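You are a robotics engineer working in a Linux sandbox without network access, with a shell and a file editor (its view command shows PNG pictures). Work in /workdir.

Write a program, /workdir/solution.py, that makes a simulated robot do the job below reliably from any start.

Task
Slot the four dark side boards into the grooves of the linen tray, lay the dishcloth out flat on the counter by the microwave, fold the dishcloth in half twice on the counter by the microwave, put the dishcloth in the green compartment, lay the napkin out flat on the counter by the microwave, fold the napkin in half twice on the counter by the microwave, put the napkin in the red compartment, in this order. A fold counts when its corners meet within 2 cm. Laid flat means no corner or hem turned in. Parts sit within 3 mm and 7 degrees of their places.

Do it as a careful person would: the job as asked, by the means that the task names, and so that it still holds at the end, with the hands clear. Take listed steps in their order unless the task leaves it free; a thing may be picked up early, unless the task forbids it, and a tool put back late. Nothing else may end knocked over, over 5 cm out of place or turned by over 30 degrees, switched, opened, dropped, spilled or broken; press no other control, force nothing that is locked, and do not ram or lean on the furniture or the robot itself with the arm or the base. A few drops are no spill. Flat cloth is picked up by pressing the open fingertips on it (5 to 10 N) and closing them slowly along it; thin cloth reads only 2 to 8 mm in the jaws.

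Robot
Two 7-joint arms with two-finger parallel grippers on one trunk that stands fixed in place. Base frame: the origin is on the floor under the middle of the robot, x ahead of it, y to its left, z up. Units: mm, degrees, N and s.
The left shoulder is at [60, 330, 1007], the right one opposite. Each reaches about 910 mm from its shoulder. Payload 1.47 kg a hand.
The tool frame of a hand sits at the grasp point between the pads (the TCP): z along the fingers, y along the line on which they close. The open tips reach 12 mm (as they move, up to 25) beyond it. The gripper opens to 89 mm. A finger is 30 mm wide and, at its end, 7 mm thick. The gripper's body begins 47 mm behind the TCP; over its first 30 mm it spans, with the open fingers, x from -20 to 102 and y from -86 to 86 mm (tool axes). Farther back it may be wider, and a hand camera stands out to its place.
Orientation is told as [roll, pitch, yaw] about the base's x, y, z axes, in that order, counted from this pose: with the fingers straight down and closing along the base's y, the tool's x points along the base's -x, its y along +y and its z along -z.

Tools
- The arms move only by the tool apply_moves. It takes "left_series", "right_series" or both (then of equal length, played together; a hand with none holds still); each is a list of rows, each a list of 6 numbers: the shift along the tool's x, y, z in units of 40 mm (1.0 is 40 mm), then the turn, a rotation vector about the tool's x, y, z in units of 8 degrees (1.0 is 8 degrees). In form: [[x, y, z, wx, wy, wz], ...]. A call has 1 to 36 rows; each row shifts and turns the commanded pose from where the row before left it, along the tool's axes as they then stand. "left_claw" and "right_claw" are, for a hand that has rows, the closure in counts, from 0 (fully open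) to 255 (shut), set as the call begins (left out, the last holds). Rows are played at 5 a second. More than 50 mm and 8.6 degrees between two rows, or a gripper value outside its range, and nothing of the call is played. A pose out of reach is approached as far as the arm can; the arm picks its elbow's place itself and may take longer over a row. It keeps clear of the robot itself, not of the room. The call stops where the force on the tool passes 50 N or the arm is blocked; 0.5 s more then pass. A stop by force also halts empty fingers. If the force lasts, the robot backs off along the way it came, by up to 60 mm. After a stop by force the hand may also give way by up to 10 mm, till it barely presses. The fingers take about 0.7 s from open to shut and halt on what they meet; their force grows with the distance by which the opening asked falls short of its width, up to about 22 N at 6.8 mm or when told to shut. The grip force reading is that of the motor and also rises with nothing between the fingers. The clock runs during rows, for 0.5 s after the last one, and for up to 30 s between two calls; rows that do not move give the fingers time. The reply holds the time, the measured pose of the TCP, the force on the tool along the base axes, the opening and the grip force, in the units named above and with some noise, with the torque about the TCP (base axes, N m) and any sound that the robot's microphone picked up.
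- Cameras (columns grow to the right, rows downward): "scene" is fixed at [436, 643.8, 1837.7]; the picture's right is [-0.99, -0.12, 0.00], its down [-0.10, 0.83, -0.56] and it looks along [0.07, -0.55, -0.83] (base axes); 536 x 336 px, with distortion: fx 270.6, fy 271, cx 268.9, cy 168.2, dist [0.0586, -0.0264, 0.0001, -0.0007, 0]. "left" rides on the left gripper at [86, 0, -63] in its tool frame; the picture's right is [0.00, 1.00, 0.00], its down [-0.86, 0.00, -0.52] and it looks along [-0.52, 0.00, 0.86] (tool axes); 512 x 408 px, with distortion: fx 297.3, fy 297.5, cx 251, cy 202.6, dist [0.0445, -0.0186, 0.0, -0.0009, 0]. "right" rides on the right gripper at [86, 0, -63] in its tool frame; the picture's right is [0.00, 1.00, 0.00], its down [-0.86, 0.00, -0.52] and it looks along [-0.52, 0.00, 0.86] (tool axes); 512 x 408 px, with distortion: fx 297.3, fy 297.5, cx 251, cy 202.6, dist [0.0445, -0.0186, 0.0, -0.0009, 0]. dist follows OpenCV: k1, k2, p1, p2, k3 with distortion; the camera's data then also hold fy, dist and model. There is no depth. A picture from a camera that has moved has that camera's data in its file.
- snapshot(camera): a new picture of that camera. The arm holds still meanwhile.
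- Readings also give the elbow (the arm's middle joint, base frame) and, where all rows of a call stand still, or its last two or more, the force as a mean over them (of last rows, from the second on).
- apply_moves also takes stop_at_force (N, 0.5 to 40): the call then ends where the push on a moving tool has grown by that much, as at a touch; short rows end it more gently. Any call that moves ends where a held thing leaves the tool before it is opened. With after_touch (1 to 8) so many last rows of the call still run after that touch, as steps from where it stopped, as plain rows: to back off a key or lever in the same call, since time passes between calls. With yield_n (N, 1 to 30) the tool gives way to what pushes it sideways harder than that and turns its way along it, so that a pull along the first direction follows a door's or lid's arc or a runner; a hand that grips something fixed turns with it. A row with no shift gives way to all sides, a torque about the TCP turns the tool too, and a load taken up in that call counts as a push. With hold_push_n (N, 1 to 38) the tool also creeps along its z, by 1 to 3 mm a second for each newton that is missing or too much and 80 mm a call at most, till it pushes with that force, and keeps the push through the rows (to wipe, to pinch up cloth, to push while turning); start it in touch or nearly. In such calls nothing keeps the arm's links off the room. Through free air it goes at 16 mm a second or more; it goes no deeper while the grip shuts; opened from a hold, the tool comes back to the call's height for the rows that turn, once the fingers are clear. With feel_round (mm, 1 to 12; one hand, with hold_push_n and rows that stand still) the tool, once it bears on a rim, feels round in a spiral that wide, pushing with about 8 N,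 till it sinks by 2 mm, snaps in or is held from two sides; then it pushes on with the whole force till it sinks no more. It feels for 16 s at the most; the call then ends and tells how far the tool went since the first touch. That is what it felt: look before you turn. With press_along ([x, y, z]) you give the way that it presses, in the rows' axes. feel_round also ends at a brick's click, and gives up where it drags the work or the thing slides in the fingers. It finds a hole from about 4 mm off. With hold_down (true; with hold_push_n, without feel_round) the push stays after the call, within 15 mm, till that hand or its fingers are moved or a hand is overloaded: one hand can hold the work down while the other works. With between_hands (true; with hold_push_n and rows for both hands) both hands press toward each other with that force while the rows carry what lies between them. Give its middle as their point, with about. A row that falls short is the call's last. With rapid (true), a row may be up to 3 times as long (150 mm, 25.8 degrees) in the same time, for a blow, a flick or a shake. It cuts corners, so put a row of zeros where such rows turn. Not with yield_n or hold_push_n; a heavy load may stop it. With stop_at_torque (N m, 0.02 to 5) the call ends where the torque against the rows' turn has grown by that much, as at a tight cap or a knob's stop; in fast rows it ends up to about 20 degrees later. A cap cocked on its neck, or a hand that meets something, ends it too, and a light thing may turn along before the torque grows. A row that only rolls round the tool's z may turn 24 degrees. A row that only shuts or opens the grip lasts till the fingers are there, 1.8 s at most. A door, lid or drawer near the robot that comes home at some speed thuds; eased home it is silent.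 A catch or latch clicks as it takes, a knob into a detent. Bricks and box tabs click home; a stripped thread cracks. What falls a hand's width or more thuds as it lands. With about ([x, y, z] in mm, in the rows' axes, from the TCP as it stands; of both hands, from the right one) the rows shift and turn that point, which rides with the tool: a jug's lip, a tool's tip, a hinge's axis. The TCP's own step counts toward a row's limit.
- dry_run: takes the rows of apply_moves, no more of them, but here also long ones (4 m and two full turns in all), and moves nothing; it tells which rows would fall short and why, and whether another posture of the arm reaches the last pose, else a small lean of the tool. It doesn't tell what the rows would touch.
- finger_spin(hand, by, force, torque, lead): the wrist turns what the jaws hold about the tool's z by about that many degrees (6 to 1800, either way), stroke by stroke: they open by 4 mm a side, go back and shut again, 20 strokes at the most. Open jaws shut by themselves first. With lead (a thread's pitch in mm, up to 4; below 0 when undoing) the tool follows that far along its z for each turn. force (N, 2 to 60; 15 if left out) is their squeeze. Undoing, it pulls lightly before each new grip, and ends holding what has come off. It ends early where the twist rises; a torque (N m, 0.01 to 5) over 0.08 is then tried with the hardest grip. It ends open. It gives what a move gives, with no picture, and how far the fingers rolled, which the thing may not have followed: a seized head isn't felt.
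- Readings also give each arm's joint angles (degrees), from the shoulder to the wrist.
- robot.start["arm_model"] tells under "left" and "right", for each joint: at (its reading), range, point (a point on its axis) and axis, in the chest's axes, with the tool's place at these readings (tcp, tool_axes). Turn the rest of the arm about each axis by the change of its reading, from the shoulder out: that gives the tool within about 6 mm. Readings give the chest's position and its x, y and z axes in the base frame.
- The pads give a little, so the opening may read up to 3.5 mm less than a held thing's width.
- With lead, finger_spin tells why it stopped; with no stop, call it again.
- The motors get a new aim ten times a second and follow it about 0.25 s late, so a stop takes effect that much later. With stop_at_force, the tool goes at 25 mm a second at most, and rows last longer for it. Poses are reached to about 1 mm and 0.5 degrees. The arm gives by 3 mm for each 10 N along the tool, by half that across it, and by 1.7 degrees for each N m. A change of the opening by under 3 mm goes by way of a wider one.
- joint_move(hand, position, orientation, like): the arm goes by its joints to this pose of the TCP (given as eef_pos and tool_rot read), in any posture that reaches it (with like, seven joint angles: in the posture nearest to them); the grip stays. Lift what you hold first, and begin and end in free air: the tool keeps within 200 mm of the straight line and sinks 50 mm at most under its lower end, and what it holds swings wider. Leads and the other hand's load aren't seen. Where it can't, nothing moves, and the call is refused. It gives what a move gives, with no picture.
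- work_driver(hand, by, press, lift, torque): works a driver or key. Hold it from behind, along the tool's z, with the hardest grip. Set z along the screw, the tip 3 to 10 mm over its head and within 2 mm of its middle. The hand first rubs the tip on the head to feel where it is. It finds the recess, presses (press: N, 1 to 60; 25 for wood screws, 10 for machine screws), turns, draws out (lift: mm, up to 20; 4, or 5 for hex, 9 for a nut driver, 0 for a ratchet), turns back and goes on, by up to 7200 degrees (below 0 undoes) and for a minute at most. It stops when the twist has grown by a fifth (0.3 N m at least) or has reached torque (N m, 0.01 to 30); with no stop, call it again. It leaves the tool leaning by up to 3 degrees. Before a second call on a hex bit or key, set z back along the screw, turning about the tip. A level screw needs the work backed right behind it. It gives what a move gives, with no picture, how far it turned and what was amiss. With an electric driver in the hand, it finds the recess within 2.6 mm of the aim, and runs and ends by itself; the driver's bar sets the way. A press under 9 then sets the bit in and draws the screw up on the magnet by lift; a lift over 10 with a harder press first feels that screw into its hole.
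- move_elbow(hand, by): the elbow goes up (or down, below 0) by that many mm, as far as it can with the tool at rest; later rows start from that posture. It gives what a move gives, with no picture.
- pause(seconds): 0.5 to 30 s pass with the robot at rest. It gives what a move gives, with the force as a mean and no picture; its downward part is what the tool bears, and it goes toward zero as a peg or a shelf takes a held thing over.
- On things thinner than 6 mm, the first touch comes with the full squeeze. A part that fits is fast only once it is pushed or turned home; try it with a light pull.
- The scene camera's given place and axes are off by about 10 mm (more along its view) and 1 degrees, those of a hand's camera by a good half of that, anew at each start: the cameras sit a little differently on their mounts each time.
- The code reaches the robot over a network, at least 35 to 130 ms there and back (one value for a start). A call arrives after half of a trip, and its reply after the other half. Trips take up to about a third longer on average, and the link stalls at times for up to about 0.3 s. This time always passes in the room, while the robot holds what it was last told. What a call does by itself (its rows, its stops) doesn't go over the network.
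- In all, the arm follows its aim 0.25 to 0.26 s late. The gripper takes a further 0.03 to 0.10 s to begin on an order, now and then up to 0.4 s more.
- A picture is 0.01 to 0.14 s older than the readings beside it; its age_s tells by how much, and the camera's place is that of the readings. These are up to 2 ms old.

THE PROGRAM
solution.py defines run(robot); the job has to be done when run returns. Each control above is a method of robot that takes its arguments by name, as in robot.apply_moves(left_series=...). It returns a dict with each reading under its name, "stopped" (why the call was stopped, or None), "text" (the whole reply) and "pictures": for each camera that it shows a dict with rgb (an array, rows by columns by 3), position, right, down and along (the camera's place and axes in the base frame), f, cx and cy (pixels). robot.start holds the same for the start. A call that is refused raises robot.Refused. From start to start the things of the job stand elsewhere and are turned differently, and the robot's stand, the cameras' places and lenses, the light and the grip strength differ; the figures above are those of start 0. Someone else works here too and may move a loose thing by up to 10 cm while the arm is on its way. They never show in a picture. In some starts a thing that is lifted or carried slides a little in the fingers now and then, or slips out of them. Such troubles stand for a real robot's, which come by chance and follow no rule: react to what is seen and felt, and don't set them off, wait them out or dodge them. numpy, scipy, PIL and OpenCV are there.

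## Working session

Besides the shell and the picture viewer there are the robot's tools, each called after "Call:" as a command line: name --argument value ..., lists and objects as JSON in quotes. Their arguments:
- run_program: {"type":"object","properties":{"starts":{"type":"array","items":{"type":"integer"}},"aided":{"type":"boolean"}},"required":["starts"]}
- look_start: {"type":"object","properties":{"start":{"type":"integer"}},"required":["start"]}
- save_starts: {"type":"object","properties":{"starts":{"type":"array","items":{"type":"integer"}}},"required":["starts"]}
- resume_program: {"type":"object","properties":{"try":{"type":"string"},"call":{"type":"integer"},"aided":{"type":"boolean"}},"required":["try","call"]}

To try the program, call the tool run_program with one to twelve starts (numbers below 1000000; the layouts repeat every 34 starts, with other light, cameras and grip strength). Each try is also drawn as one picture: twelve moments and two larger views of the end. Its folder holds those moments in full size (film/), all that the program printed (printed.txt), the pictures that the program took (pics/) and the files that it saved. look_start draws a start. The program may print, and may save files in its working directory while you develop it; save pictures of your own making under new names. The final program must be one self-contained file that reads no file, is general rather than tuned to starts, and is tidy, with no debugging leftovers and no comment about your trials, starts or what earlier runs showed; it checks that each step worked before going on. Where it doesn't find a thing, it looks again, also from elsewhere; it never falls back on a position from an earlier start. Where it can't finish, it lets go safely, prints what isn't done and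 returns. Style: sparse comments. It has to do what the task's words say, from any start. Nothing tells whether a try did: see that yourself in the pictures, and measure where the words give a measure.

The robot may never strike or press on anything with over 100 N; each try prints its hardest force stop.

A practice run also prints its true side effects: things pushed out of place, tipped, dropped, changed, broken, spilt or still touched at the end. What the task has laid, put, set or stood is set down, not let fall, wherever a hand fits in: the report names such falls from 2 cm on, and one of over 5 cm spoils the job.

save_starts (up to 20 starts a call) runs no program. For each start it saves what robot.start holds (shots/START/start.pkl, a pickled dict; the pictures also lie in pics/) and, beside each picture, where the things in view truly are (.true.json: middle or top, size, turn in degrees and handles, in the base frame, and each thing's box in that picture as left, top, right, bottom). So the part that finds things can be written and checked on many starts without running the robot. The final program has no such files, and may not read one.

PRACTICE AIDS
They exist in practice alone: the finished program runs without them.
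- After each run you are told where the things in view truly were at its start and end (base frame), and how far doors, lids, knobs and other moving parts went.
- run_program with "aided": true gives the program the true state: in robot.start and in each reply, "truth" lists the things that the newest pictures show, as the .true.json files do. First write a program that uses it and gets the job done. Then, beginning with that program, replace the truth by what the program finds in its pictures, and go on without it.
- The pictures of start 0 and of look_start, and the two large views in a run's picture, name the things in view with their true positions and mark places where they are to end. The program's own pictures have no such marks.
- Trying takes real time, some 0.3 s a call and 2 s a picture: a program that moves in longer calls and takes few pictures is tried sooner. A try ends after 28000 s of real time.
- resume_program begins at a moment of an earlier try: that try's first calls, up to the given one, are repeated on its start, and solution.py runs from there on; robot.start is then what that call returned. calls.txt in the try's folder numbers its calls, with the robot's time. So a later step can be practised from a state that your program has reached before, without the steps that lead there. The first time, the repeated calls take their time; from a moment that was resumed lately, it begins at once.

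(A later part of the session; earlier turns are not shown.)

```bash
cd /workdir && cat parts/h_fingers.py && cat parts/z_run.py && cat dev/t_e1.py && cat dev/final.sh
```

```text
def shortening(gape):
    """How far the fingertips draw back as they open."""
    return 0.00236 * np.maximum(gape - 16, 0) ** 2


class Pinch:
    """A hand's hold on cloth: where the pads meet, the way they close, and how far the hand follows meanwhile."""

    def __init__(self, hand, xy, way, gape, sweep=0.0, inward=np.zeros(2), floor=0.0):
        self.hand, self.xy, self.way, self.gape, self.sweep = hand, xy, way, gape, sweep
        self.inward, self.floor, self.yaw = inward, floor, None

    @classmethod
    def of_hem(cls, hand, tip, way, across):
        """Beside the point tip; way is square to the hem and across runs along it."""
        return cls(hand, tip + BITE * way + 9 * across, way, BITE + 11, BITE / 2 + 5, across)

    def raised(self, rise):
        return pose(self.xy, self.floor + rise, self.yaw)


class Line:
    """A line of the cloth that both hands hold; at each of its ends, the cloth lies toward that end's body."""

    def __init__(self, pinches, ends, bodies):
        self.pinches, self.ends, self.bodies = pinches, ends, bodies
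        self.length = np.linalg.norm(ends[0] - ends[1])
        self.sense = np.sign(cross(bodies[0] + bodies[1], ends[0] - ends[1]))

    def left(self, way):
        return self.sense * heading(bearing(way) + 90)

    def twist(self, body, way):
        """How far a hand turns till its end lies toward way, without the arms crossing."""
        swing = nearest(bearing(self.left(way)), 90) - nearest(bearing(self.ends[0] - self.ends[1]), 90)
        return nearest(bearing(way) - bearing(body), swing)

    def lifted(self, stages):
        return {p.hand: [shifted(p.raised(rise), along * body) for along, rise in stages]
                for p, body in zip(self.pinches, self.bodies)}

    def swung(self, base, way, low, high):
        """Waypoints that turn the line about its middle on the way to base, so that it stays taut."""
        start, end = self.lifted([(0, low)]), self.paths(base, way, [(0, high)])
        chords = [(p["left"][0] - p["right"][0])[:2] for p in (start, end)]
        paths = {hand: np.linspace(start[hand][0], end[hand][0], 5) for hand in HANDS}
        turned = heading(np.linspace(*(nearest(bearing(chord), 90) for chord in chords), 5)).T
        bulge = turned * np.linspace(*np.linalg.norm(chords, axis=1), 5)[:, None] - np.linspace(*chords, 5)
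        for hand in HANDS:
            paths[hand][:, :2] += SIDE[hand] * bulge / 2
        return paths

    def paths(self, base, way, stages):
        """Waypoints for stages, each the hands' distance from base toward way and their rise."""
        paths = {}
        for p, end, body in zip(self.pinches, self.ends, self.bodies):
            twist = self.twist(body, way)
            aside = (self.length / 2 - abs(cross(body, p.xy - end))) * SIDE[p.hand] * self.left(way)
            paths[p.hand] = [pose(base + (along + (p.xy - end) @ body) * way + aside, rise, p.yaw + twist) for along, rise in stages]
        return paths


class Clamp:
    """Both hands' flat hold on the ends of a hem: for each, how deep it is and how far from the left end."""

    YAWS, CANTS, LEAN = {"left": 90, "right": -270}, {"left": 50, "right": 0}, 32

    def __init__(self, depths, insets):
        self.depths, self.insets = depths, insets

    @classmethod
    def tips(cls, hand, xy, rise, way, lean, cant=0, gape=0):
        """The pads' plane leans toward way, the wrist is canted to the left in it, and the lower pad's corner is at xy."""
        square = pose(xy, rise, bearing(way) + cls.YAWS[hand], lean * way)
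        frame = axes(square) @ Rotation.from_euler("y", cls.CANTS[hand] + cant, degrees=True).as_matrix()
        middle = square[:3] + frame @ [15, -gape / 2, shortening(gape)]
        return pose_of(middle - [0, 0, 15 * abs(frame[2, 0])], frame, square[3])

    def paths(self, corner, way, stages):
        """Waypoints for stages, each a shift toward way, a rise and a lean."""
        left = heading(bearing(way) + 90)
        return {hand: [self.tips(hand, corner + (self.depths[hand] + along) * way - self.insets[hand] * left, rise, way, lean)
                       for along, rise, lean in stages] for hand in HANDS}


class Fingers:
    """Works on cloth with poses that give the fingertips' place and their rise over the counter."""

    HULL = np.array([(x, y * share, z) for share in (-1, -0.5, 0, 0.5, 1) for x, y, z in
                     [(-20, 80, -47), (20, 80, -47), (-20, 80, -77), (20, 80, -77), (60, 25, -47), (102, 25, -47),
                      (105, 25, -77), (-40, 40, -105), (-42, 42, -140), (-45, 45, -180), (-15, 40, 0), (15, 40, 0)]])

    def __init__(self, place):
        self.place, self.arms = place, place.arms

    def tcp(self, hand, tips, way=None):
        p = upright = shifted(tips, z=self.place.counter + TIP)
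        for _ in range(3):
            p = np.r_[upright[:4], self.arms.reaching(hand, np.r_[p[:4], tips[4:]], way, 60)[4:]]
            frame = axes(p)
            p = shifted(p, -TIP * frame[:2, 2], 15 * abs(frame[2, 0]) - TIP * (1 + frame[2, 2]))
        return p

    def straddling(self, pinch):
        """The open fingertips' pose, level on both sides of the hem; None if the hand can't get there."""
        hand, tray = pinch.hand, self.place.tray
        tips = shifted(pinch.raised(0), -pinch.sweep * pinch.way)
        p = self.tcp(hand, tips, heading(nearest(pinch.yaw, bearing(self.arms.outward(hand, tips)), 180)))
        hull = p[:3] + self.HULL[self.HULL[:, 2] <= -pinch.floor] @ axes(p).T
        room = hull[:, 2] - self.place.counter - BOARD_TOP * (np.abs(tray.local(hull[:, :2])) < TRAY_HALF + 6).all(1)
        return np.r_[tips[:4], p[4:]] if room.min() > 6 and self.arms.span(hand, p) < ARM_SPAN + 3 else None

    def wind(self, pinch, goal, twist):
        """Choose the wrist's turn so that it can twist on the way to goal; returns how awkward that is."""
        strains, square = {}, bearing(pinch.way)
        for skew, turns in itertools.product((0, 20, -20), np.arange(-630, 631, 180)):
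            pinch.way, pinch.yaw = heading(square + skew), square + skew + turns
            ends = SIDE[pinch.hand] * np.array([pinch.yaw + turn - bearing(self.arms.outward(pinch.hand, xy))
                                                for turn, xy in ((0, pinch.xy), (twist, goal))])
            start = self.straddling(pinch) if np.abs(ends - 180).max() < 168 else None
            strains[skew, turns] = (np.inf if start is None or np.linalg.norm(start[4:]) > 54 else
                                    abs(ends.mean() - 205) + 8 * np.linalg.norm(start[4:]) + 7 * abs(skew))
        skew, turns = min(strains, key=strains.get)
        pinch.way, pinch.yaw = heading(square + skew), square + skew + turns
        return strains[skew, turns]

    def easiest(self, pinches, goal, twist):
        strains = [self.wind(pinch, goal, twist) for pinch in pinches]
        return pinches[np.argmin(strains)] if min(strains) < np.inf else None

    def can_lay(self, line, base, way):
        return all(self.wind(p, base + 115 * SIDE[p.hand] * line.left(way), line.twist(body, way)) < np.inf
                   for p, body in zip(line.pinches, line.bodies))

    def move(self, paths, **options):
        paths = {hand: [self.tcp(hand, p) for p in np.atleast_2d(path)] for hand, path in paths.items()}
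        stopped = self.arms.move(paths, **options)
        if stopped:
            raise Mishap(stopped)

    def carry(self, paths, step=20, turn=8, **options):
        self.move(paths, step=step, turn=turn, **options)
        if not all(map(self.holds, paths)):
            raise Mishap("the cloth slipped out")

    def pinch(self, pinches, press=10):
        """Press both fingertips down, and sweep the cloth up to the inner one with the outer one."""
        arms = self.arms
        for p in pinches:
            outer = p.xy - (p.sweep + p.gape / 2) * p.way
            p.xy = p.xy + p.way * next((d for d in range(30) if self.place.inland(outer + d * p.way) > 4), 0)
            start = self.straddling(p)
            if start is not None:
                # A leaning pad touches with one corner only, which has to land on the cloth.
                p.xy = p.xy + p.inward * np.clip(start[4:] @ p.inward, 0, 12)
        starts = {p.hand: self.straddling(p) for p in pinches}
        if any(p is None for p in starts.values()):
            raise Mishap("out of reach")
        gapes = np.linspace(pinches[0].gape, 0, 5)
        shortened = shortening(gapes)
        self.move({hand: [shifted(p, z=110), shifted(p, z=25)] for hand, p in starts.items()},
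                  step=[90, 35], grip=gapes[0], rest=1)
        arms.sync(starts)
        self.move({hand: shifted(p, z=-shortened[0] - 2) for hand, p in starts.items()}, step=8)
        for gape, growth in zip(gapes[1:], -np.diff(shortened)):
            for _ in range(6 if gape == gapes[1] else 2 if gape > 20 else 0):
                tilts = {p.hand: 1.2 * self.rocks(p) for p in pinches}
                if not any(tilts.values()) and min(arms.force(hand)[2] for hand in starts) > 0.65 * press:
                    break
                arms.move({p.hand: self.bearing_down(p, press, 0, tilts[p.hand]) for p in pinches})
            arms.move({p.hand: shifted(self.bearing_down(p, press, p.sweep / 5, 0), z=growth) for p in pinches}, grip=gape)
        for hand in starts: say(arms, hand, "shut")  #D
        if not all(map(self.holds, starts)):
            raise Mishap("the pinch came up empty")

    def rocks(self, pinch):
        """Whether the inner fingertip bears nearly all of the push."""
        arms, hand = self.arms, pinch.hand
        force = arms.force(hand)
        moment = 1000 * np.array(arms.reading[hand + "_moment"]) - np.cross(TIP * axes(arms.aim[hand])[:, 2], force)
        return force[2] > 3 and cross(moment, pinch.way) > 0.22 * force[2] * (arms.width(hand) + 7)

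    def bearing_down(self, pinch, press, sweep, tilt):
        """The hand's next pose: nearer to the wanted push, and with the outer fingertip tilted down."""
        aim = self.arms.aim[pinch.hand]
        rise = (0.25 if sweep else 0.5) * (self.arms.force(pinch.hand)[2] - press) - 0.2 * tilt
        place = aim[:3] + np.r_[(sweep - np.radians(tilt) * TIP) * pinch.way, rise]
        return pose_of(place, lean_matrix(tilt * pinch.way) @ axes(aim), aim[3])

    def slide(self, xy, yaw, goal):
        """Press both left fingertips on folded cloth, and move it whole to the goal, square with the counter."""
        arms = self.arms
        tips = pose(xy, -shortening(OPEN), yaw + 180)
        self.move({"left": [shifted(tips, z=z) for z in (80, 22)]}, step=[80, 30], grip=OPEN, rest=1)
        arms.sync(["left"])
        self.move({"left": shifted(tips, z=1)}, step=7, rest=1)
        end = arms.measured("left")[:2] + goal - xy
        pressing = shifted(arms.aim["left"], z=0.6 * (arms.force("left")[2] - 4))
        arms.move({"left": [pressing, pressing + pose(goal - xy, 0, self.place.table.yaw - yaw)]}, step=8, turn=2, rest=1)
        arms.move({"left": shifted(arms.aim["left"], end - arms.measured("left")[:2])})
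        say(arms, "left", "slid %s" % (arms.measured("left")[:2] - end).round(1))  #D
        arms.move({"left": [shifted(arms.aim["left"], z=z) for z in (15, 90)]}, step=[8, 40])

    def scoop(self, corner, way, overhangs, insets):
        """Get a finger under each end of a hem that overhangs the counter's edge, turn the hem up, and shut on it."""
        left, lean = heading(bearing(way) + 90), Clamp.LEAN

        def go(gape, lefts, rights, **options):
            """A stage is a shift ahead and aside, a rise, a lean and an added cant."""
            self.move({hand: [Clamp.tips(hand, corner + ahead * way + (aside * SIDE[hand] - insets[hand]) * left,
                                         rise, way, *tilts, gape) for ahead, aside, rise, *tilts in stages]
                       for hand, stages in zip(HANDS, (lefts, rights))}, grip=gape, **options)

        def arc(slope, back=0, up=0, aside=0):
            """The right stage at which the hem's end, at that slope, rests on the lower pad."""
            depth = overhangs["right"] - 4 + (90 - lean - slope) / 11
            ahead, rise = overhangs["right"] * heading(180 - slope) + depth * heading(lean - 90)
            return ahead - back, aside, rise + up, lean, 0

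        go(80, [(0, 110, 170, 10, -5), (0, 80, 70, 25, 7), (-12, 50, 0, 66, 7)],
           [arc(0, 0, 170, 50), arc(0, 10, 80), arc(0, 10, 35)], step=[70, 45, 30], turn=16, rest=1)
        self.arms.sync()
        go(80, [(-2.5, 38, -27, 66, 7), (-2.5, 0, -27, 66, 7)], [arc(-30, 18, 5), arc(-30, 3, 3)], step=[17, 14])
        watch(self, "under")  #D
        go(80, [(-2.5, 0, -16, 66, 7), (-4.5, 0, -9, 66, 7), (-5, 0, -4, 66, 7), (-3, 0, -3, 63, 7), (-2, 0, 1, 50, 7)],
           [arc(slope, 2) for slope in (-14, 2, 18, 34, 50)], step=7, turn=10)
        watch(self, "raised")  #D
        for gape in (50, 28, 12, 0):
            go(gape, [(-2, 0, 2, 40, 0)], [arc(90 - lean)], step=8, turn=10)
        watch(self, "shut")  #D
        return Clamp({"left": overhangs["left"] - 3, "right": overhangs["right"] - 4}, insets)

    def tauten(self, line, base, way, stage, longest):
        """Part the hands until the line between them is taut."""
        line.length = longest
        goals = {hand: self.tcp(hand, path[0]) for hand, path in line.paths(base, way, [stage]).items()}
        self.arms.move(goals, step=1.6, stop_at_force=2.5)
        line.length -= sum(SIDE[hand] * (goals[hand] - self.arms.aim[hand])[:2] @ line.left(way) for hand in HANDS)
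        log("  taut", float(line.length), [self.arms.width(h) for h in HANDS], [self.arms.force(h).round().tolist() for h in HANDS])  #D

    def splay(self, corner, out, reach=66):
        """Hold the cloth down with one left fingertip, and open the other outward over its corner."""
        arms = self.arms
        tips = pose(corner - reach * out, 0, nearest(bearing(out) + 90, 190, 180), 2.5 * out)
        self.move({"left": [shifted(tips, z=rise) for rise in (70, 16)]}, step=[70, 20], grip=8, rest=1)
        arms.sync(["left"])
        self.move({"left": tips}, step=8)
        for gape in range(19, reach + 9, 11):
            rise = 0.25 * (arms.force("left")[2] - 8) + shortening(gape - 11) - shortening(gape)
            arms.move({"left": shifted(arms.aim["left"], 5.5 * out, rise)}, grip=gape)
        arms.move({"left": shifted(arms.aim["left"], z=75)}, step=30)

    def holds(self, hand):
        return 1 < self.arms.width(hand) < 25

    def let_go(self, hands, opening=OPEN):
        arms = self.arms
        arms.grip(hands, opening, rest=1)
        arms.move({hand: [shifted(arms.aim[hand], z=z) for z in (30, 110)] for hand in hands}, step=[15, 45])


def run(robot):
    place = Workplace(robot)
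    jobs = [("slot the side boards into the tray", Joiner),
            ("flatten, fold and stow the dishcloth", functools.partial(Linen, colour="green")),
            ("flatten, fold and stow the napkin", functools.partial(Linen, colour="red"))]
    troubles = Failure, Mishap, robot.Refused
    worker = None
    try:
        place.survey()
        while jobs:
            worker = jobs[0][1](place)
            worker.work()
            del jobs[0]
    except troubles as trouble:
        print("Not done (%s): %s." % (trouble, "; ".join(name for name, _ in jobs)))
        if worker:
            with contextlib.suppress(*troubles):
                worker.recover()
    place.arms.move({hand: place.rest_pose(hand) for hand in HANDS}, step=60)
def tr(c,tag,cam='scene'):
    r=c.arms.robot.snapshot(camera=cam); _S['truth']=r.get('truth',[]); t=true_cloth(c.colour)
    log('EXP',tag,t and np.array(t['own_corners']).astype(int).tolist(),t and t['lies_open'])
    if cam!='scene': cv2.imwrite('e_%s.jpg'%tag,r['pictures'][cam]['rgb'][...,::-1])
    return t and np.array(t['own_corners'])
def drag2(self,corner,x,y,v):
    f=self.fingers; a=self.arms
    out = unit(x * self.ahead + y * self.left)
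    twist = np.clip(nearest(bearing(-out) - bearing(corner.inward), 0), -130, 130)
    goal = self.spot(x, y) - 36 * out
    pinch = f.easiest([Pinch.of_hem("left", corner.xy, *corner.hems(sense)) for sense in (1, -1)], goal, twist)
    f.pinch([pinch], 9)
    if v=='G1': twist+=0.5*nearest(bearing(pinch.xy-goal)-bearing(pinch.way)-twist,0)
    start, end = pinch.raised(0), pose(goal, 16, pinch.yaw + twist)
    rise = min(55, np.linalg.norm(goal - pinch.xy) / 4)
    path=[shifted(0.8 * start + 0.2 * end, z=rise), shifted(end, -20 * out, rise / 5), end]
    if v=='d': path=[shifted(0.8*start+0.2*end,z=130),shifted(0.3*start+0.7*end,z=110)]+path[1:]
    f.carry({"left":path}, 30, 14)
    if v in 'abc':
        tr(self,'before')
        f.carry({'left':{'a':[shifted(end,45*out)],'b':[shifted(end,-70*self.ahead)],'c':[shifted(end,z=140),end]}[v]},25)
    way=heading(bearing(pinch.way)+twist)
    if v=='G1':
        f.move({'left':shifted(end,z=-12)},step=8); a.grip(['left'],20,rest=1); a.move({'left':shifted(a.aim['left'],z=35)},step=15)
        f.splay(goal-30*way,-way,44)
    elif v=='G2':
        a.grip(['left'],50,rest=1); a.move({'left':shifted(a.aim['left'],z=25)},step=15); tr(self,'rel','left')
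        p=pose(goal-4*way,0,end[3]); f.move({'left':shifted(p,z=35)},grip=0,rest=2); a.sync(['left']); f.move({'left':[shifted(p,z=12),shifted(p,-4*way,-1)]},step=[12,5],rest=1); say(a,'left','pat')
        a.move({'left':shifted(a.aim['left'],z=75)},step=30)
    else: f.let_go(["left"])
    if v[0]=='G': a.grip(['left'],OPEN,rest=1); tr(self,'after','left')
    self.laid.append((self.spot(x, y), corner.score))
def trial(robot):
    w,s=quick(robot); c=Linen(w,'green'); a=w.arms
    v1={35:'a',39:'b',67:'c',56:'d',2:'a',7:'b',15:'c',22:'d',26:'b',37:'c',34:'a',48:'d'}[s]
    v2={35:'G0',39:'G1',67:'G2',56:'G0',2:'G1',7:'G2',15:'G0',22:'G1',26:'G2',37:'G0',34:'G2',48:'G1'}[s]
    log('EXP',v1,v2)
    o=c.see(); c.areas=[o.area/290**2]; det=max(c.options(o),key=lambda q:q[0])[2]; drag2(c,*det,v1); dump(c)
    c=Linen(w,'red'); f=c.fingers; o=c.see(); c.areas=[o.area/290**2]; det=max((q for q in c.options(o) if q[1]==c.drag),key=lambda q:q[0])[2]; drag2(c,*det,v2)
    o=c.see(); k=np.array(true_cloth('red')['own_corners']); near=lambda p:min(o.corners,key=lambda q:np.linalg.norm(q.xy-p[:2]))
    mv=a.move
    def move(paths,**kw):
        g=kw.get('grip')
        if g is not None and round(g) in(33,22,11,0) and len(paths)==2: tr(c,'p%d'%round(g),'right')
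        return mv(paths,**kw)
    a.move=move; c.spread(near(k[2]),near(k[1])); a.move=mv
    c.smooth(c.see()); o=c.see(); k=np.array(true_cloth('red')['own_corners']); i=np.argmax(k[:,2])
    if k[i,2]>916:
        q=min(o.full_corners(),key=lambda p:np.linalg.norm(p-k[i,:2])); out=unit(q-o.centre); p=pose(q,0,nearest(bearing(out)+90,190,180))
        f.move({'left':[shifted(p,-30*out,70),shifted(p,-30*out,16)]},step=[70,20],grip=0,rest=1); a.sync(['left']); tr(c,'t0','left')
        f.move({'left':[shifted(p,-30*out,7),shifted(p,-7*out,5),shifted(p,-6*out,-7)]},step=[8,6,4],rest=20); say(a,'left','tip'); tr(c,'t1','left')
        f.move({'left':shifted(p,-6*out,30)},rest=2); tr(c,'t2','left'); a.grip(['left'],OPEN,rest=10); tr(c,'t3','left')
#!/bin/bash
# final.sh : the self-contained program
cd /workdir; cat parts/[a-z]_*.py | grep -v '#D$' > solution.py; python3 -m py_compile solution.py && python3 -m pyflakes solution.py 2>/dev/null; wc -l solution.py
```

```bash
cd /workdir && cat parts/a_core.py && cat parts/f_survey.py && cat parts/e_counter.py
```

```text
"""Build the linen tray, then flatten, fold and stow the dishcloth and the napkin."""
import contextlib
import functools
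import itertools

import cv2
import numpy as np
from scipy import ndimage
from scipy.optimize import least_squares
from scipy.spatial.transform import Rotation
from scipy.special import expit

HANDS = ("left", "right")
SIDE = {"left": 1, "right": -1}
OTHER = {"left": "right", "right": "left"}
FINGERS_DOWN = np.diag([-1.0, 1.0, -1.0])
OPEN = 88.7
TIP = 24.5
WRIST_BACK, WRIST_ASIDE, ARM_SPAN = 247.0, 76.0, 636.0

DISC_GAP, DISC_RADIUS, TRAY_FLOOR = 194.0, 30.0, 16.0
GREEN_DISC_TINTS = -0.5, -0.5
BOARD_LENGTH, BOARD_THICK, BOARD_HEIGHT, BOARD_TOP = 180.0, 6.0, 54.0, 59.0
TRAY_HALF = np.array([102.0, 203.0])
CLOTH_SIDES = {"green": 284.0, "red": 296.0}
FLAT_SIDES = {"green": 275.0, "red": 284.5}
CLOTH_SIDE, BITE, OVERHANG = 290.0, 33.0, 20.0
GROOVES = [(95, -98, 90), (95, 98, 90), (-2, 194, 0), (-2, -194, 0)]


class Failure(Exception):
    """A step that cannot be completed."""


class Mishap(Exception):
    """A move that went wrong and can be tried again."""


def unit(v):
    return np.asarray(v, float) / max(np.linalg.norm(v), 1e-9)


def heading(degrees):
    return np.array([np.cos(np.radians(degrees)), np.sin(np.radians(degrees))])


def bearing(v):
    return np.degrees(np.arctan2(v[1], v[0]))


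def nearest(angle, to, period=360):
    return to + (angle - to + period / 2) % period - period / 2


def pose(xy, z, yaw, lean=(0, 0)):
    """TCP place, unwrapped yaw, and the level direction in which the fingers lean (degrees)."""
    return np.array([xy[0], xy[1], z, yaw, lean[0], lean[1]], float)


def shifted(p, xy=(0, 0), z=0.0):
    return p + pose(xy, z, 0)


def lean_matrix(lean):
    return Rotation.from_rotvec([lean[1], -lean[0], 0], degrees=True).as_matrix()


def axes(p):
    return lean_matrix(p[4:]) @ Rotation.from_euler("z", p[3], degrees=True).as_matrix() @ FINGERS_DOWN


def pose_of(place, frame, near_yaw):
    z = frame[:, 2]
    lean = np.degrees(np.arctan2(np.hypot(z[0], z[1]), -z[2])) * unit(z[:2])
    spin = lean_matrix(lean).T @ frame @ FINGERS_DOWN
    return pose(place, place[2], nearest(bearing(spin[:, 0]), near_yaw), lean)


def row_between(a, b):
    frame = axes(a)
    turn = Rotation.from_matrix(frame.T @ axes(b)).as_rotvec(degrees=True)
    return np.r_[frame.T @ (b[:3] - a[:3]) / 40, turn / 8].tolist()


class View:
    """A picture with its camera; mount corrects the given place and axes, in the camera's frame, and cast its colours."""

    def __init__(self, picture, mount=(0,) * 6, cast=(0, 0)):
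        self.picture, self.cast = picture, cast
        self.rgb = picture["rgb"]
        given = Rotation.from_matrix(np.array([picture[k] for k in ("right", "down", "along")]).T)
        self.origin = np.array(picture["position"]) + given.apply(mount[:3])
        self.frame = (given * Rotation.from_rotvec(mount[3:], degrees=True)).as_matrix()
        self.lens = np.array([[picture["f"], 0, picture["cx"]],
                              [0, picture.get("fy", picture["f"]), picture["cy"]], [0, 0, 1]])
        self.dist = np.array(picture.get("dist", np.zeros(5)), float)

    def rays(self, pixels):
        flat = cv2.undistortPoints(np.asarray(pixels, float).reshape(-1, 1, 2), self.lens, self.dist)[:, 0]
        return np.c_[flat, np.ones(len(flat))] @ self.frame.T

    def on_level(self, pixels, z):
        rays = self.rays(pixels)
        return self.origin[:2] + rays[:, :2] * ((z - self.origin[2]) / np.minimum(rays[:, 2:], -1e-3))

    def project(self, points):
        local = (np.asarray(points, float) - self.origin) @ self.frame
        depth = np.maximum(local[..., 2], 1e-3)
        x, y = local[..., 0] / depth, local[..., 1] / depth
        r = np.minimum(x * x + y * y, 2.0)
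        k1, k2, p1, p2, k3 = self.dist
        gain = 1 + r * (k1 + r * (k2 + r * k3))
        x, y = np.clip(x, -3, 3), np.clip(y, -3, 3)
        u = x * gain + 2 * p1 * x * y + p2 * (r + 2 * x * x)
        v = y * gain + 2 * p2 * x * y + p1 * (r + 2 * y * y)
        return np.stack([u, v], -1) * np.diag(self.lens)[:2] + self.lens[:2, 2]

    def sample(self, image, xy, z, outside=0):
        """Values of an image at the level places xy (rows by columns by 2)."""
        pixels = self.project(np.dstack([xy, np.broadcast_to(z, xy.shape[:2])])).astype(np.float32)
        return cv2.remap(image, pixels, None, cv2.INTER_LINEAR, borderValue=outside)

    def tints(self):
        """Log ratios of red and of blue to green."""
        light = np.log(cv2.GaussianBlur(self.rgb.astype(np.float32), (0, 0), 0.6) + 6)
        return [light[..., channel] - light[..., 1] - cast for channel, cast in zip((0, 2), self.cast)]


class Arms:
    """Moves the hands through absolute poses and keeps the latest readings."""

    def __init__(self, robot):
        self.robot = robot
        self.reading = robot.start
        self.mount = {hand: np.zeros(6) for hand in HANDS}
        self.cast = {hand: (0, 0) for hand in HANDS}
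        chest = np.array(robot.start["chest position"])
        self.shoulder = {hand: chest + robot.start["arm_model"][hand]["point"][0] for hand in HANDS}
        self.aim = {hand: self.measured(hand) for hand in HANDS}
        self.opening = {hand: self.width(hand) for hand in HANDS}

    def measured(self, hand):
        place = self.reading[hand + "_eef_pos"]
        turn = Rotation.from_euler("xyz", self.reading[hand + "_tool_rot"], degrees=True)
        wound = SIDE[hand] * (self.reading[hand + "_joint angles"][6] + 180)
        return pose_of(place, turn.as_matrix() @ FINGERS_DOWN, bearing(self.outward(hand, place)) + wound)

    def sync(self, hands=HANDS):
        """Count the next moves from where the hands really are."""
        self.aim.update({hand: self.measured(hand) for hand in hands})

    def width(self, hand):
        return self.reading[hand + "_grip_width"]

    def force(self, hand):
        return np.array(self.reading[hand + "_force"])

    def span(self, hand, p):
        """Distance from the shoulder to the wrist that the pose needs."""
        z = axes(p)[:, 2]
        arm = p[:3] - WRIST_BACK * z - self.shoulder[hand]
        return np.hypot(arm @ z, np.linalg.norm(arm - (arm @ z) * z) - WRIST_ASIDE)

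    def outward(self, hand, xy):
        return unit(xy[:2] - self.shoulder[hand][:2])

    def reaching(self, hand, p, way=None, most=70):
        """The pose with the least added lean that brings it within reach."""
        if self.span(hand, p) <= ARM_SPAN:
            return p
        way = self.outward(hand, p) if way is None else way
        options = [p + pose((0, 0), 0, 0, way * lean) for lean in range(max(0, int(most - np.linalg.norm(p[4:]))) + 1)]
        return min(options, key=lambda q: max(self.span(hand, q), ARM_SPAN))

    def move(self, paths, step=100, turn=22, grip=None, rest=0, **options):
        """Play the hands' waypoints together; returns why it stopped early, or None."""
        paths = {hand: [self.reaching(hand, p) for p in np.atleast_2d(path)] for hand, path in paths.items()}
        tracks = {hand: [self.aim[hand]] for hand in paths}
        for leg in range(max(map(len, paths.values()))):
            goals = {hand: path[min(leg, len(path) - 1)] for hand, path in paths.items()}
            gaps = np.array([goals[hand] - tracks[hand][-1] for hand in paths])
            shift = np.linalg.norm(gaps[:, :3], axis=1).max() / (step[leg] if np.ndim(step) else step)
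            swing = (np.abs(gaps[:, 3]) + np.linalg.norm(gaps[:, 4:], axis=1)).max() / turn
            count = int(np.ceil(max(shift, swing, 0.5)))
            for hand in paths:
                tracks[hand] += list(np.linspace(tracks[hand][-1], goals[hand], count + 1)[1:])
        for hand, track in tracks.items():
            track += [track[-1]] * rest
            if grip is not None:
                self.opening[hand] = grip
                options[hand + "_claw"] = int(np.clip(round(255 * (1 - grip / OPEN)), 0, 255))
        done, rows = 0, len(track) - 1
        while done < rows:
            parts = {hand: [self.aim[hand]] + track[done + 1:done + 37] for hand, track in tracks.items()}
            stopped = self.play(parts, options)
            if not stopped:
                done += 36
            elif "left the tool" in stopped and all(self.opening[hand] for hand in parts):
                done += max(1, np.argmin(sum(np.linalg.norm(part[1:] - self.aim[hand], axis=1)
                                             for hand, part in parts.items())))
            else:
                return stopped
        return None

    def play(self, tracks, options):
        series = {hand + "_series": [row_between(a, b) for a, b in zip(track, track[1:])]
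                  for hand, track in tracks.items()}
        rows = np.concatenate(list(series.values()))
        if np.linalg.norm(rows[:, :3], axis=1).max() > 1.24 or np.linalg.norm(rows[:, 3:], axis=1).max() > 1.06:
            series["rapid"] = True
        try:
            self.reading = self.robot.apply_moves(**series, **options)
        except self.robot.Refused as refusal:
            log("STOP", refusal)  #D
            return str(refusal)
        stopped = self.reading["stopped"]
        for hand, track in tracks.items():
            now = self.measured(hand)
            gap = np.linalg.norm(now - track[-1]) - 1.2 * np.linalg.norm(self.force(hand))
            if gap > 12 and not self.reading["stopped"]: say(self, hand, "SHORT %s" % track[-1].round().tolist())  #D
            self.aim[hand] = now if gap > 12 or self.reading["stopped"] else track[-1]
            if gap > 30 and not stopped:
                stopped = "the %s hand fell short" % hand
        if stopped and "as was asked" not in stopped: log("STOP", self.reading["clock"], stopped)  #D
        return stopped

    def grip(self, hands, opening, rest=0):
        return self.move({hand: self.aim[hand] for hand in hands}, grip=opening, rest=rest)

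    def untwist(self, hand):
        """Bring an elbow that has wandered sideways back over the arm."""
        joints = self.reading[hand + "_joint angles"]
        if abs(joints[2]) > 30 or joints[5] < 0:
            with contextlib.suppress(self.robot.Refused):
                self.reading = self.robot.joint_move(
                    hand=hand, position=self.reading[hand + "_eef_pos"], orientation=self.reading[hand + "_tool_rot"],
                    like=[0, 0, 0, 90, 0, 90, joints[6]])
                self.aim[hand] = self.measured(hand)
            say(self, hand, "untwisted %s" % [round(q) for q in joints])  #D

    def settle(self, hand, goal, point, within=0.3):
        """Nudge the hand until a point that rides with it is level with where the goal would put it."""
        local = axes(goal).T @ (point - goal[:3])
        for _ in range(4):
            now = self.measured(hand)
            gap = (point - now[:3] - axes(now) @ local)[:2]
            if np.linalg.norm(gap) < within:
                break
            self.move({hand: shifted(self.aim[hand], gap)})

    def look(self, camera):
        return dbg_look(self, camera)  #D
        return View(self.robot.snapshot(camera=camera)["pictures"][camera], self.mount[camera], self.cast[camera])

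    def viewpoint(self, hand, target, distance, yaw, lean, right=0.0, down=-0.15):
        """A reachable pose that shows the target above the fingers in the hand's picture."""
        start = View(self.robot.start["pictures"][hand])
        turn = Rotation.from_euler("xyz", self.robot.start[hand + "_tool_rot"], degrees=True)
        tool = turn.as_matrix() @ FINGERS_DOWN
        sight = tool.T @ (start.origin - self.robot.start[hand + "_eef_pos"]
                          + distance * start.frame @ unit([right, down, 1]))
        options = []
        for extra in range(0, 41, 2):
            p = pose((0, 0), 0, yaw, lean + extra * self.outward(hand, target))
            p[:3] = target - axes(p) @ sight
            options.append(p)
        return min(options, key=lambda q: max(self.span(hand, q), ARM_SPAN - 15))


class Workplace:
    """The arms, and what has been measured of the tray and the counter."""

    def __init__(self, robot):
        self.arms = Arms(robot)
        self.tray = None
        self.counter = None
        self.table = None
        self.left_edge = None

    def rest_pose(self, hand):
        shoulder = self.arms.shoulder[hand]
        return pose(shoulder[:2] + [400, 60 * SIDE[hand]], shoulder[2] + 170, 180 * SIDE[hand])

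    def survey(self):
        """Find the tray, and calibrate each hand's camera on its marks."""
        arms = self.arms
        for camera in ("scene", "left", "right"):
            marks = locate_marks(View(arms.robot.start["pictures"][camera]))
            if marks is not None:
                self.tray = Tray.from_marks(marks)
        arms.move({hand: self.rest_pose(hand) for hand in HANDS})
        if self.tray is None:
            self.tray = Tray.from_marks(self.search_tray("right"))
        self.calibrate("left")
        floor = self.tray.z
        arms.move({"left": self.rest_pose("left")})
        self.calibrate("right")
        self.counter = (floor + self.tray.z) / 2 - TRAY_FLOOR

    def search_tray(self, hand):
        arms = self.arms
        for x, y in itertools.product((450, 520), (180, 300, 60)):
            place = arms.shoulder[hand] + [x, -y * SIDE[hand], 260]
            arms.move({hand: arms.reaching(hand, pose(place, place[2], 180 * SIDE[hand], (20, 0)))})
            marks = locate_marks(arms.look(hand))
            if marks is not None:
                return marks
        raise Failure("the linen tray was not found")

    def calibrate(self, hand):
        arms = self.arms
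        stations = [(400, 180, 30, 0.0, -0.2), (330, 100, 15, 0.0, 0.05), (330, 150, 10, 0.3, -0.2),
                    (200, 180, 25, 0.0, -0.05), (320, 200, 0, -0.3, -0.25), (330, 255, 15, 0.0, 0.05)]
        for _ in range(3):
            sightings = []
            for distance, yaw, lean, right, down in stations:
                middle = np.r_[self.tray.xy, self.tray.z]
                lean = lean * arms.outward(hand, middle)
                arms.move({hand: arms.viewpoint(hand, middle, distance, yaw * SIDE[hand], lean, right, down)}, rest=1)
                sightings += self.tray.sightings(arms.look(hand))
            if len(sightings) >= 8:
                tray, mount, misfit = fit_tray(sightings, self.tray, np.zeros(6), True)
                log("calib", hand, len(sightings), tray.xy, tray.z, tray.yaw, mount, misfit)  #D
                if misfit < 0.5:
                    self.tray, arms.mount[hand], arms.cast[hand] = tray, mount, colour_cast(sightings)
                    log("  cast", *arms.cast[hand])  #D
                    return
            self.tray = Tray.from_marks(self.search_tray(hand))
        raise Failure("the %s camera could not be calibrated" % hand)

    def relocate_tray(self, hand, bare_marks=2):
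        arms, tray = self.arms, self.tray
        for shift in (0, 0, 40, -40):
            target = np.r_[tray.place(0, shift), tray.z]
            above = arms.viewpoint(hand, target, 260, 180 * SIDE[hand] + tray.yaw, 20 * heading(tray.yaw))
            arms.move({hand: above}, step=45, turn=14, rest=1)
            sightings = tray.sightings(arms.look(hand))
            if len(sightings) >= bare_marks:
                self.tray = fit_tray(sightings, tray, arms.mount[hand], False)[0]
                log("tray", self.tray.xy, self.tray.yaw)  #D
                return
            tray = Tray.from_marks(self.search_tray(hand))
            tray.z = self.tray.z
        raise Failure("the linen tray was lost")

    def overlook(self, xy):
        """A picture of the counter around xy, with the right hand out of the way."""
        above = self.arms.viewpoint("left", np.r_[xy, self.counter], 470, 180, (22, 0))
        self.arms.move({"left": above, "right": self.rest_pose("right")}, grip=OPEN, rest=1)
        for hand in HANDS:
            self.arms.untwist(hand)
        return self.arms.look("left")

    def find_table(self):
        """The frame of the free counter: on its front edge, midway between the tray and its left edge."""
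        tray = self.tray
        for x, y in ((80, 420), (0, 500), (-40, 350)):
            view = self.overlook(tray.place(x, y))
            front = counter_edge(view, self.counter, tray.place(0, y), tray.yaw,
                                 np.arange(-300.0, -20), np.arange(-150.0, 150, 2))
            side = front and counter_edge(view, self.counter, front[0], front[1] - 90,
                                          np.arange(y - 800.0, y - 500), np.arange(60.0, 260, 2))
            if side:
                left = heading(front[1] + 90)
                self.left_edge = ((side[0] - tray.xy) @ left - TRAY_HALF[1]) / 2 + 9
                self.table = Frame(*(side[0] - self.left_edge * left), self.counter, front[1])
                return self.table
        raise Failure("the counter's edges were not found")

    def inland(self, xy):
        """How far a place is from the counter's nearest edge."""
        x, y = self.table.local(xy)
        return min(x, self.left_edge - y)

    def tray_offset(self, view):
        """How far the marks in this picture lie from where they are expected; None if unseen."""
        gaps = []
        for _, colour, outline in self.tray.sightings(view):
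            rim = view.on_level(outline, self.tray.z) - self.tray.mark(colour)
            gaps.append(np.linalg.lstsq(np.c_[2 * rim, np.ones(len(rim))], (rim ** 2).sum(1), rcond=None)[0][:2])
        return np.mean(gaps, axis=0) if gaps else None


def counter_edge(view, z, origin, yaw, depths, stations):
    """A point and the inward bearing of the straight edge where the light counter begins, going toward yaw."""
    light = np.log(view.rgb.astype(np.float32).mean(2) + 10)
    cloth = np.maximum(cloth_dye(view, "green"), cloth_dye(view, "red")) > 0
    light[cv2.dilate(cv2.erode(cloth.astype(np.uint8), disc(1)), disc(6)) > 0] = np.nan
    edges = []
    for turn in yaw + np.arange(-15.0, 15.1):
        strip = view.sample(light, level_grid(origin, turn, depths, stations), z, np.nan)
        step = np.nan_to_num(np.tanh(2 * (strip[4:] - strip[:-4]))).mean(1)
        edges.append((step.max(), origin + depths[step.argmax() + 2] * heading(turn), turn))
    strength, point, turn = max(edges, key=lambda edge: edge[0])
    log("  edge", float(strength), point, turn)  #D
    return (point, turn) if strength > 0.2 else None
```

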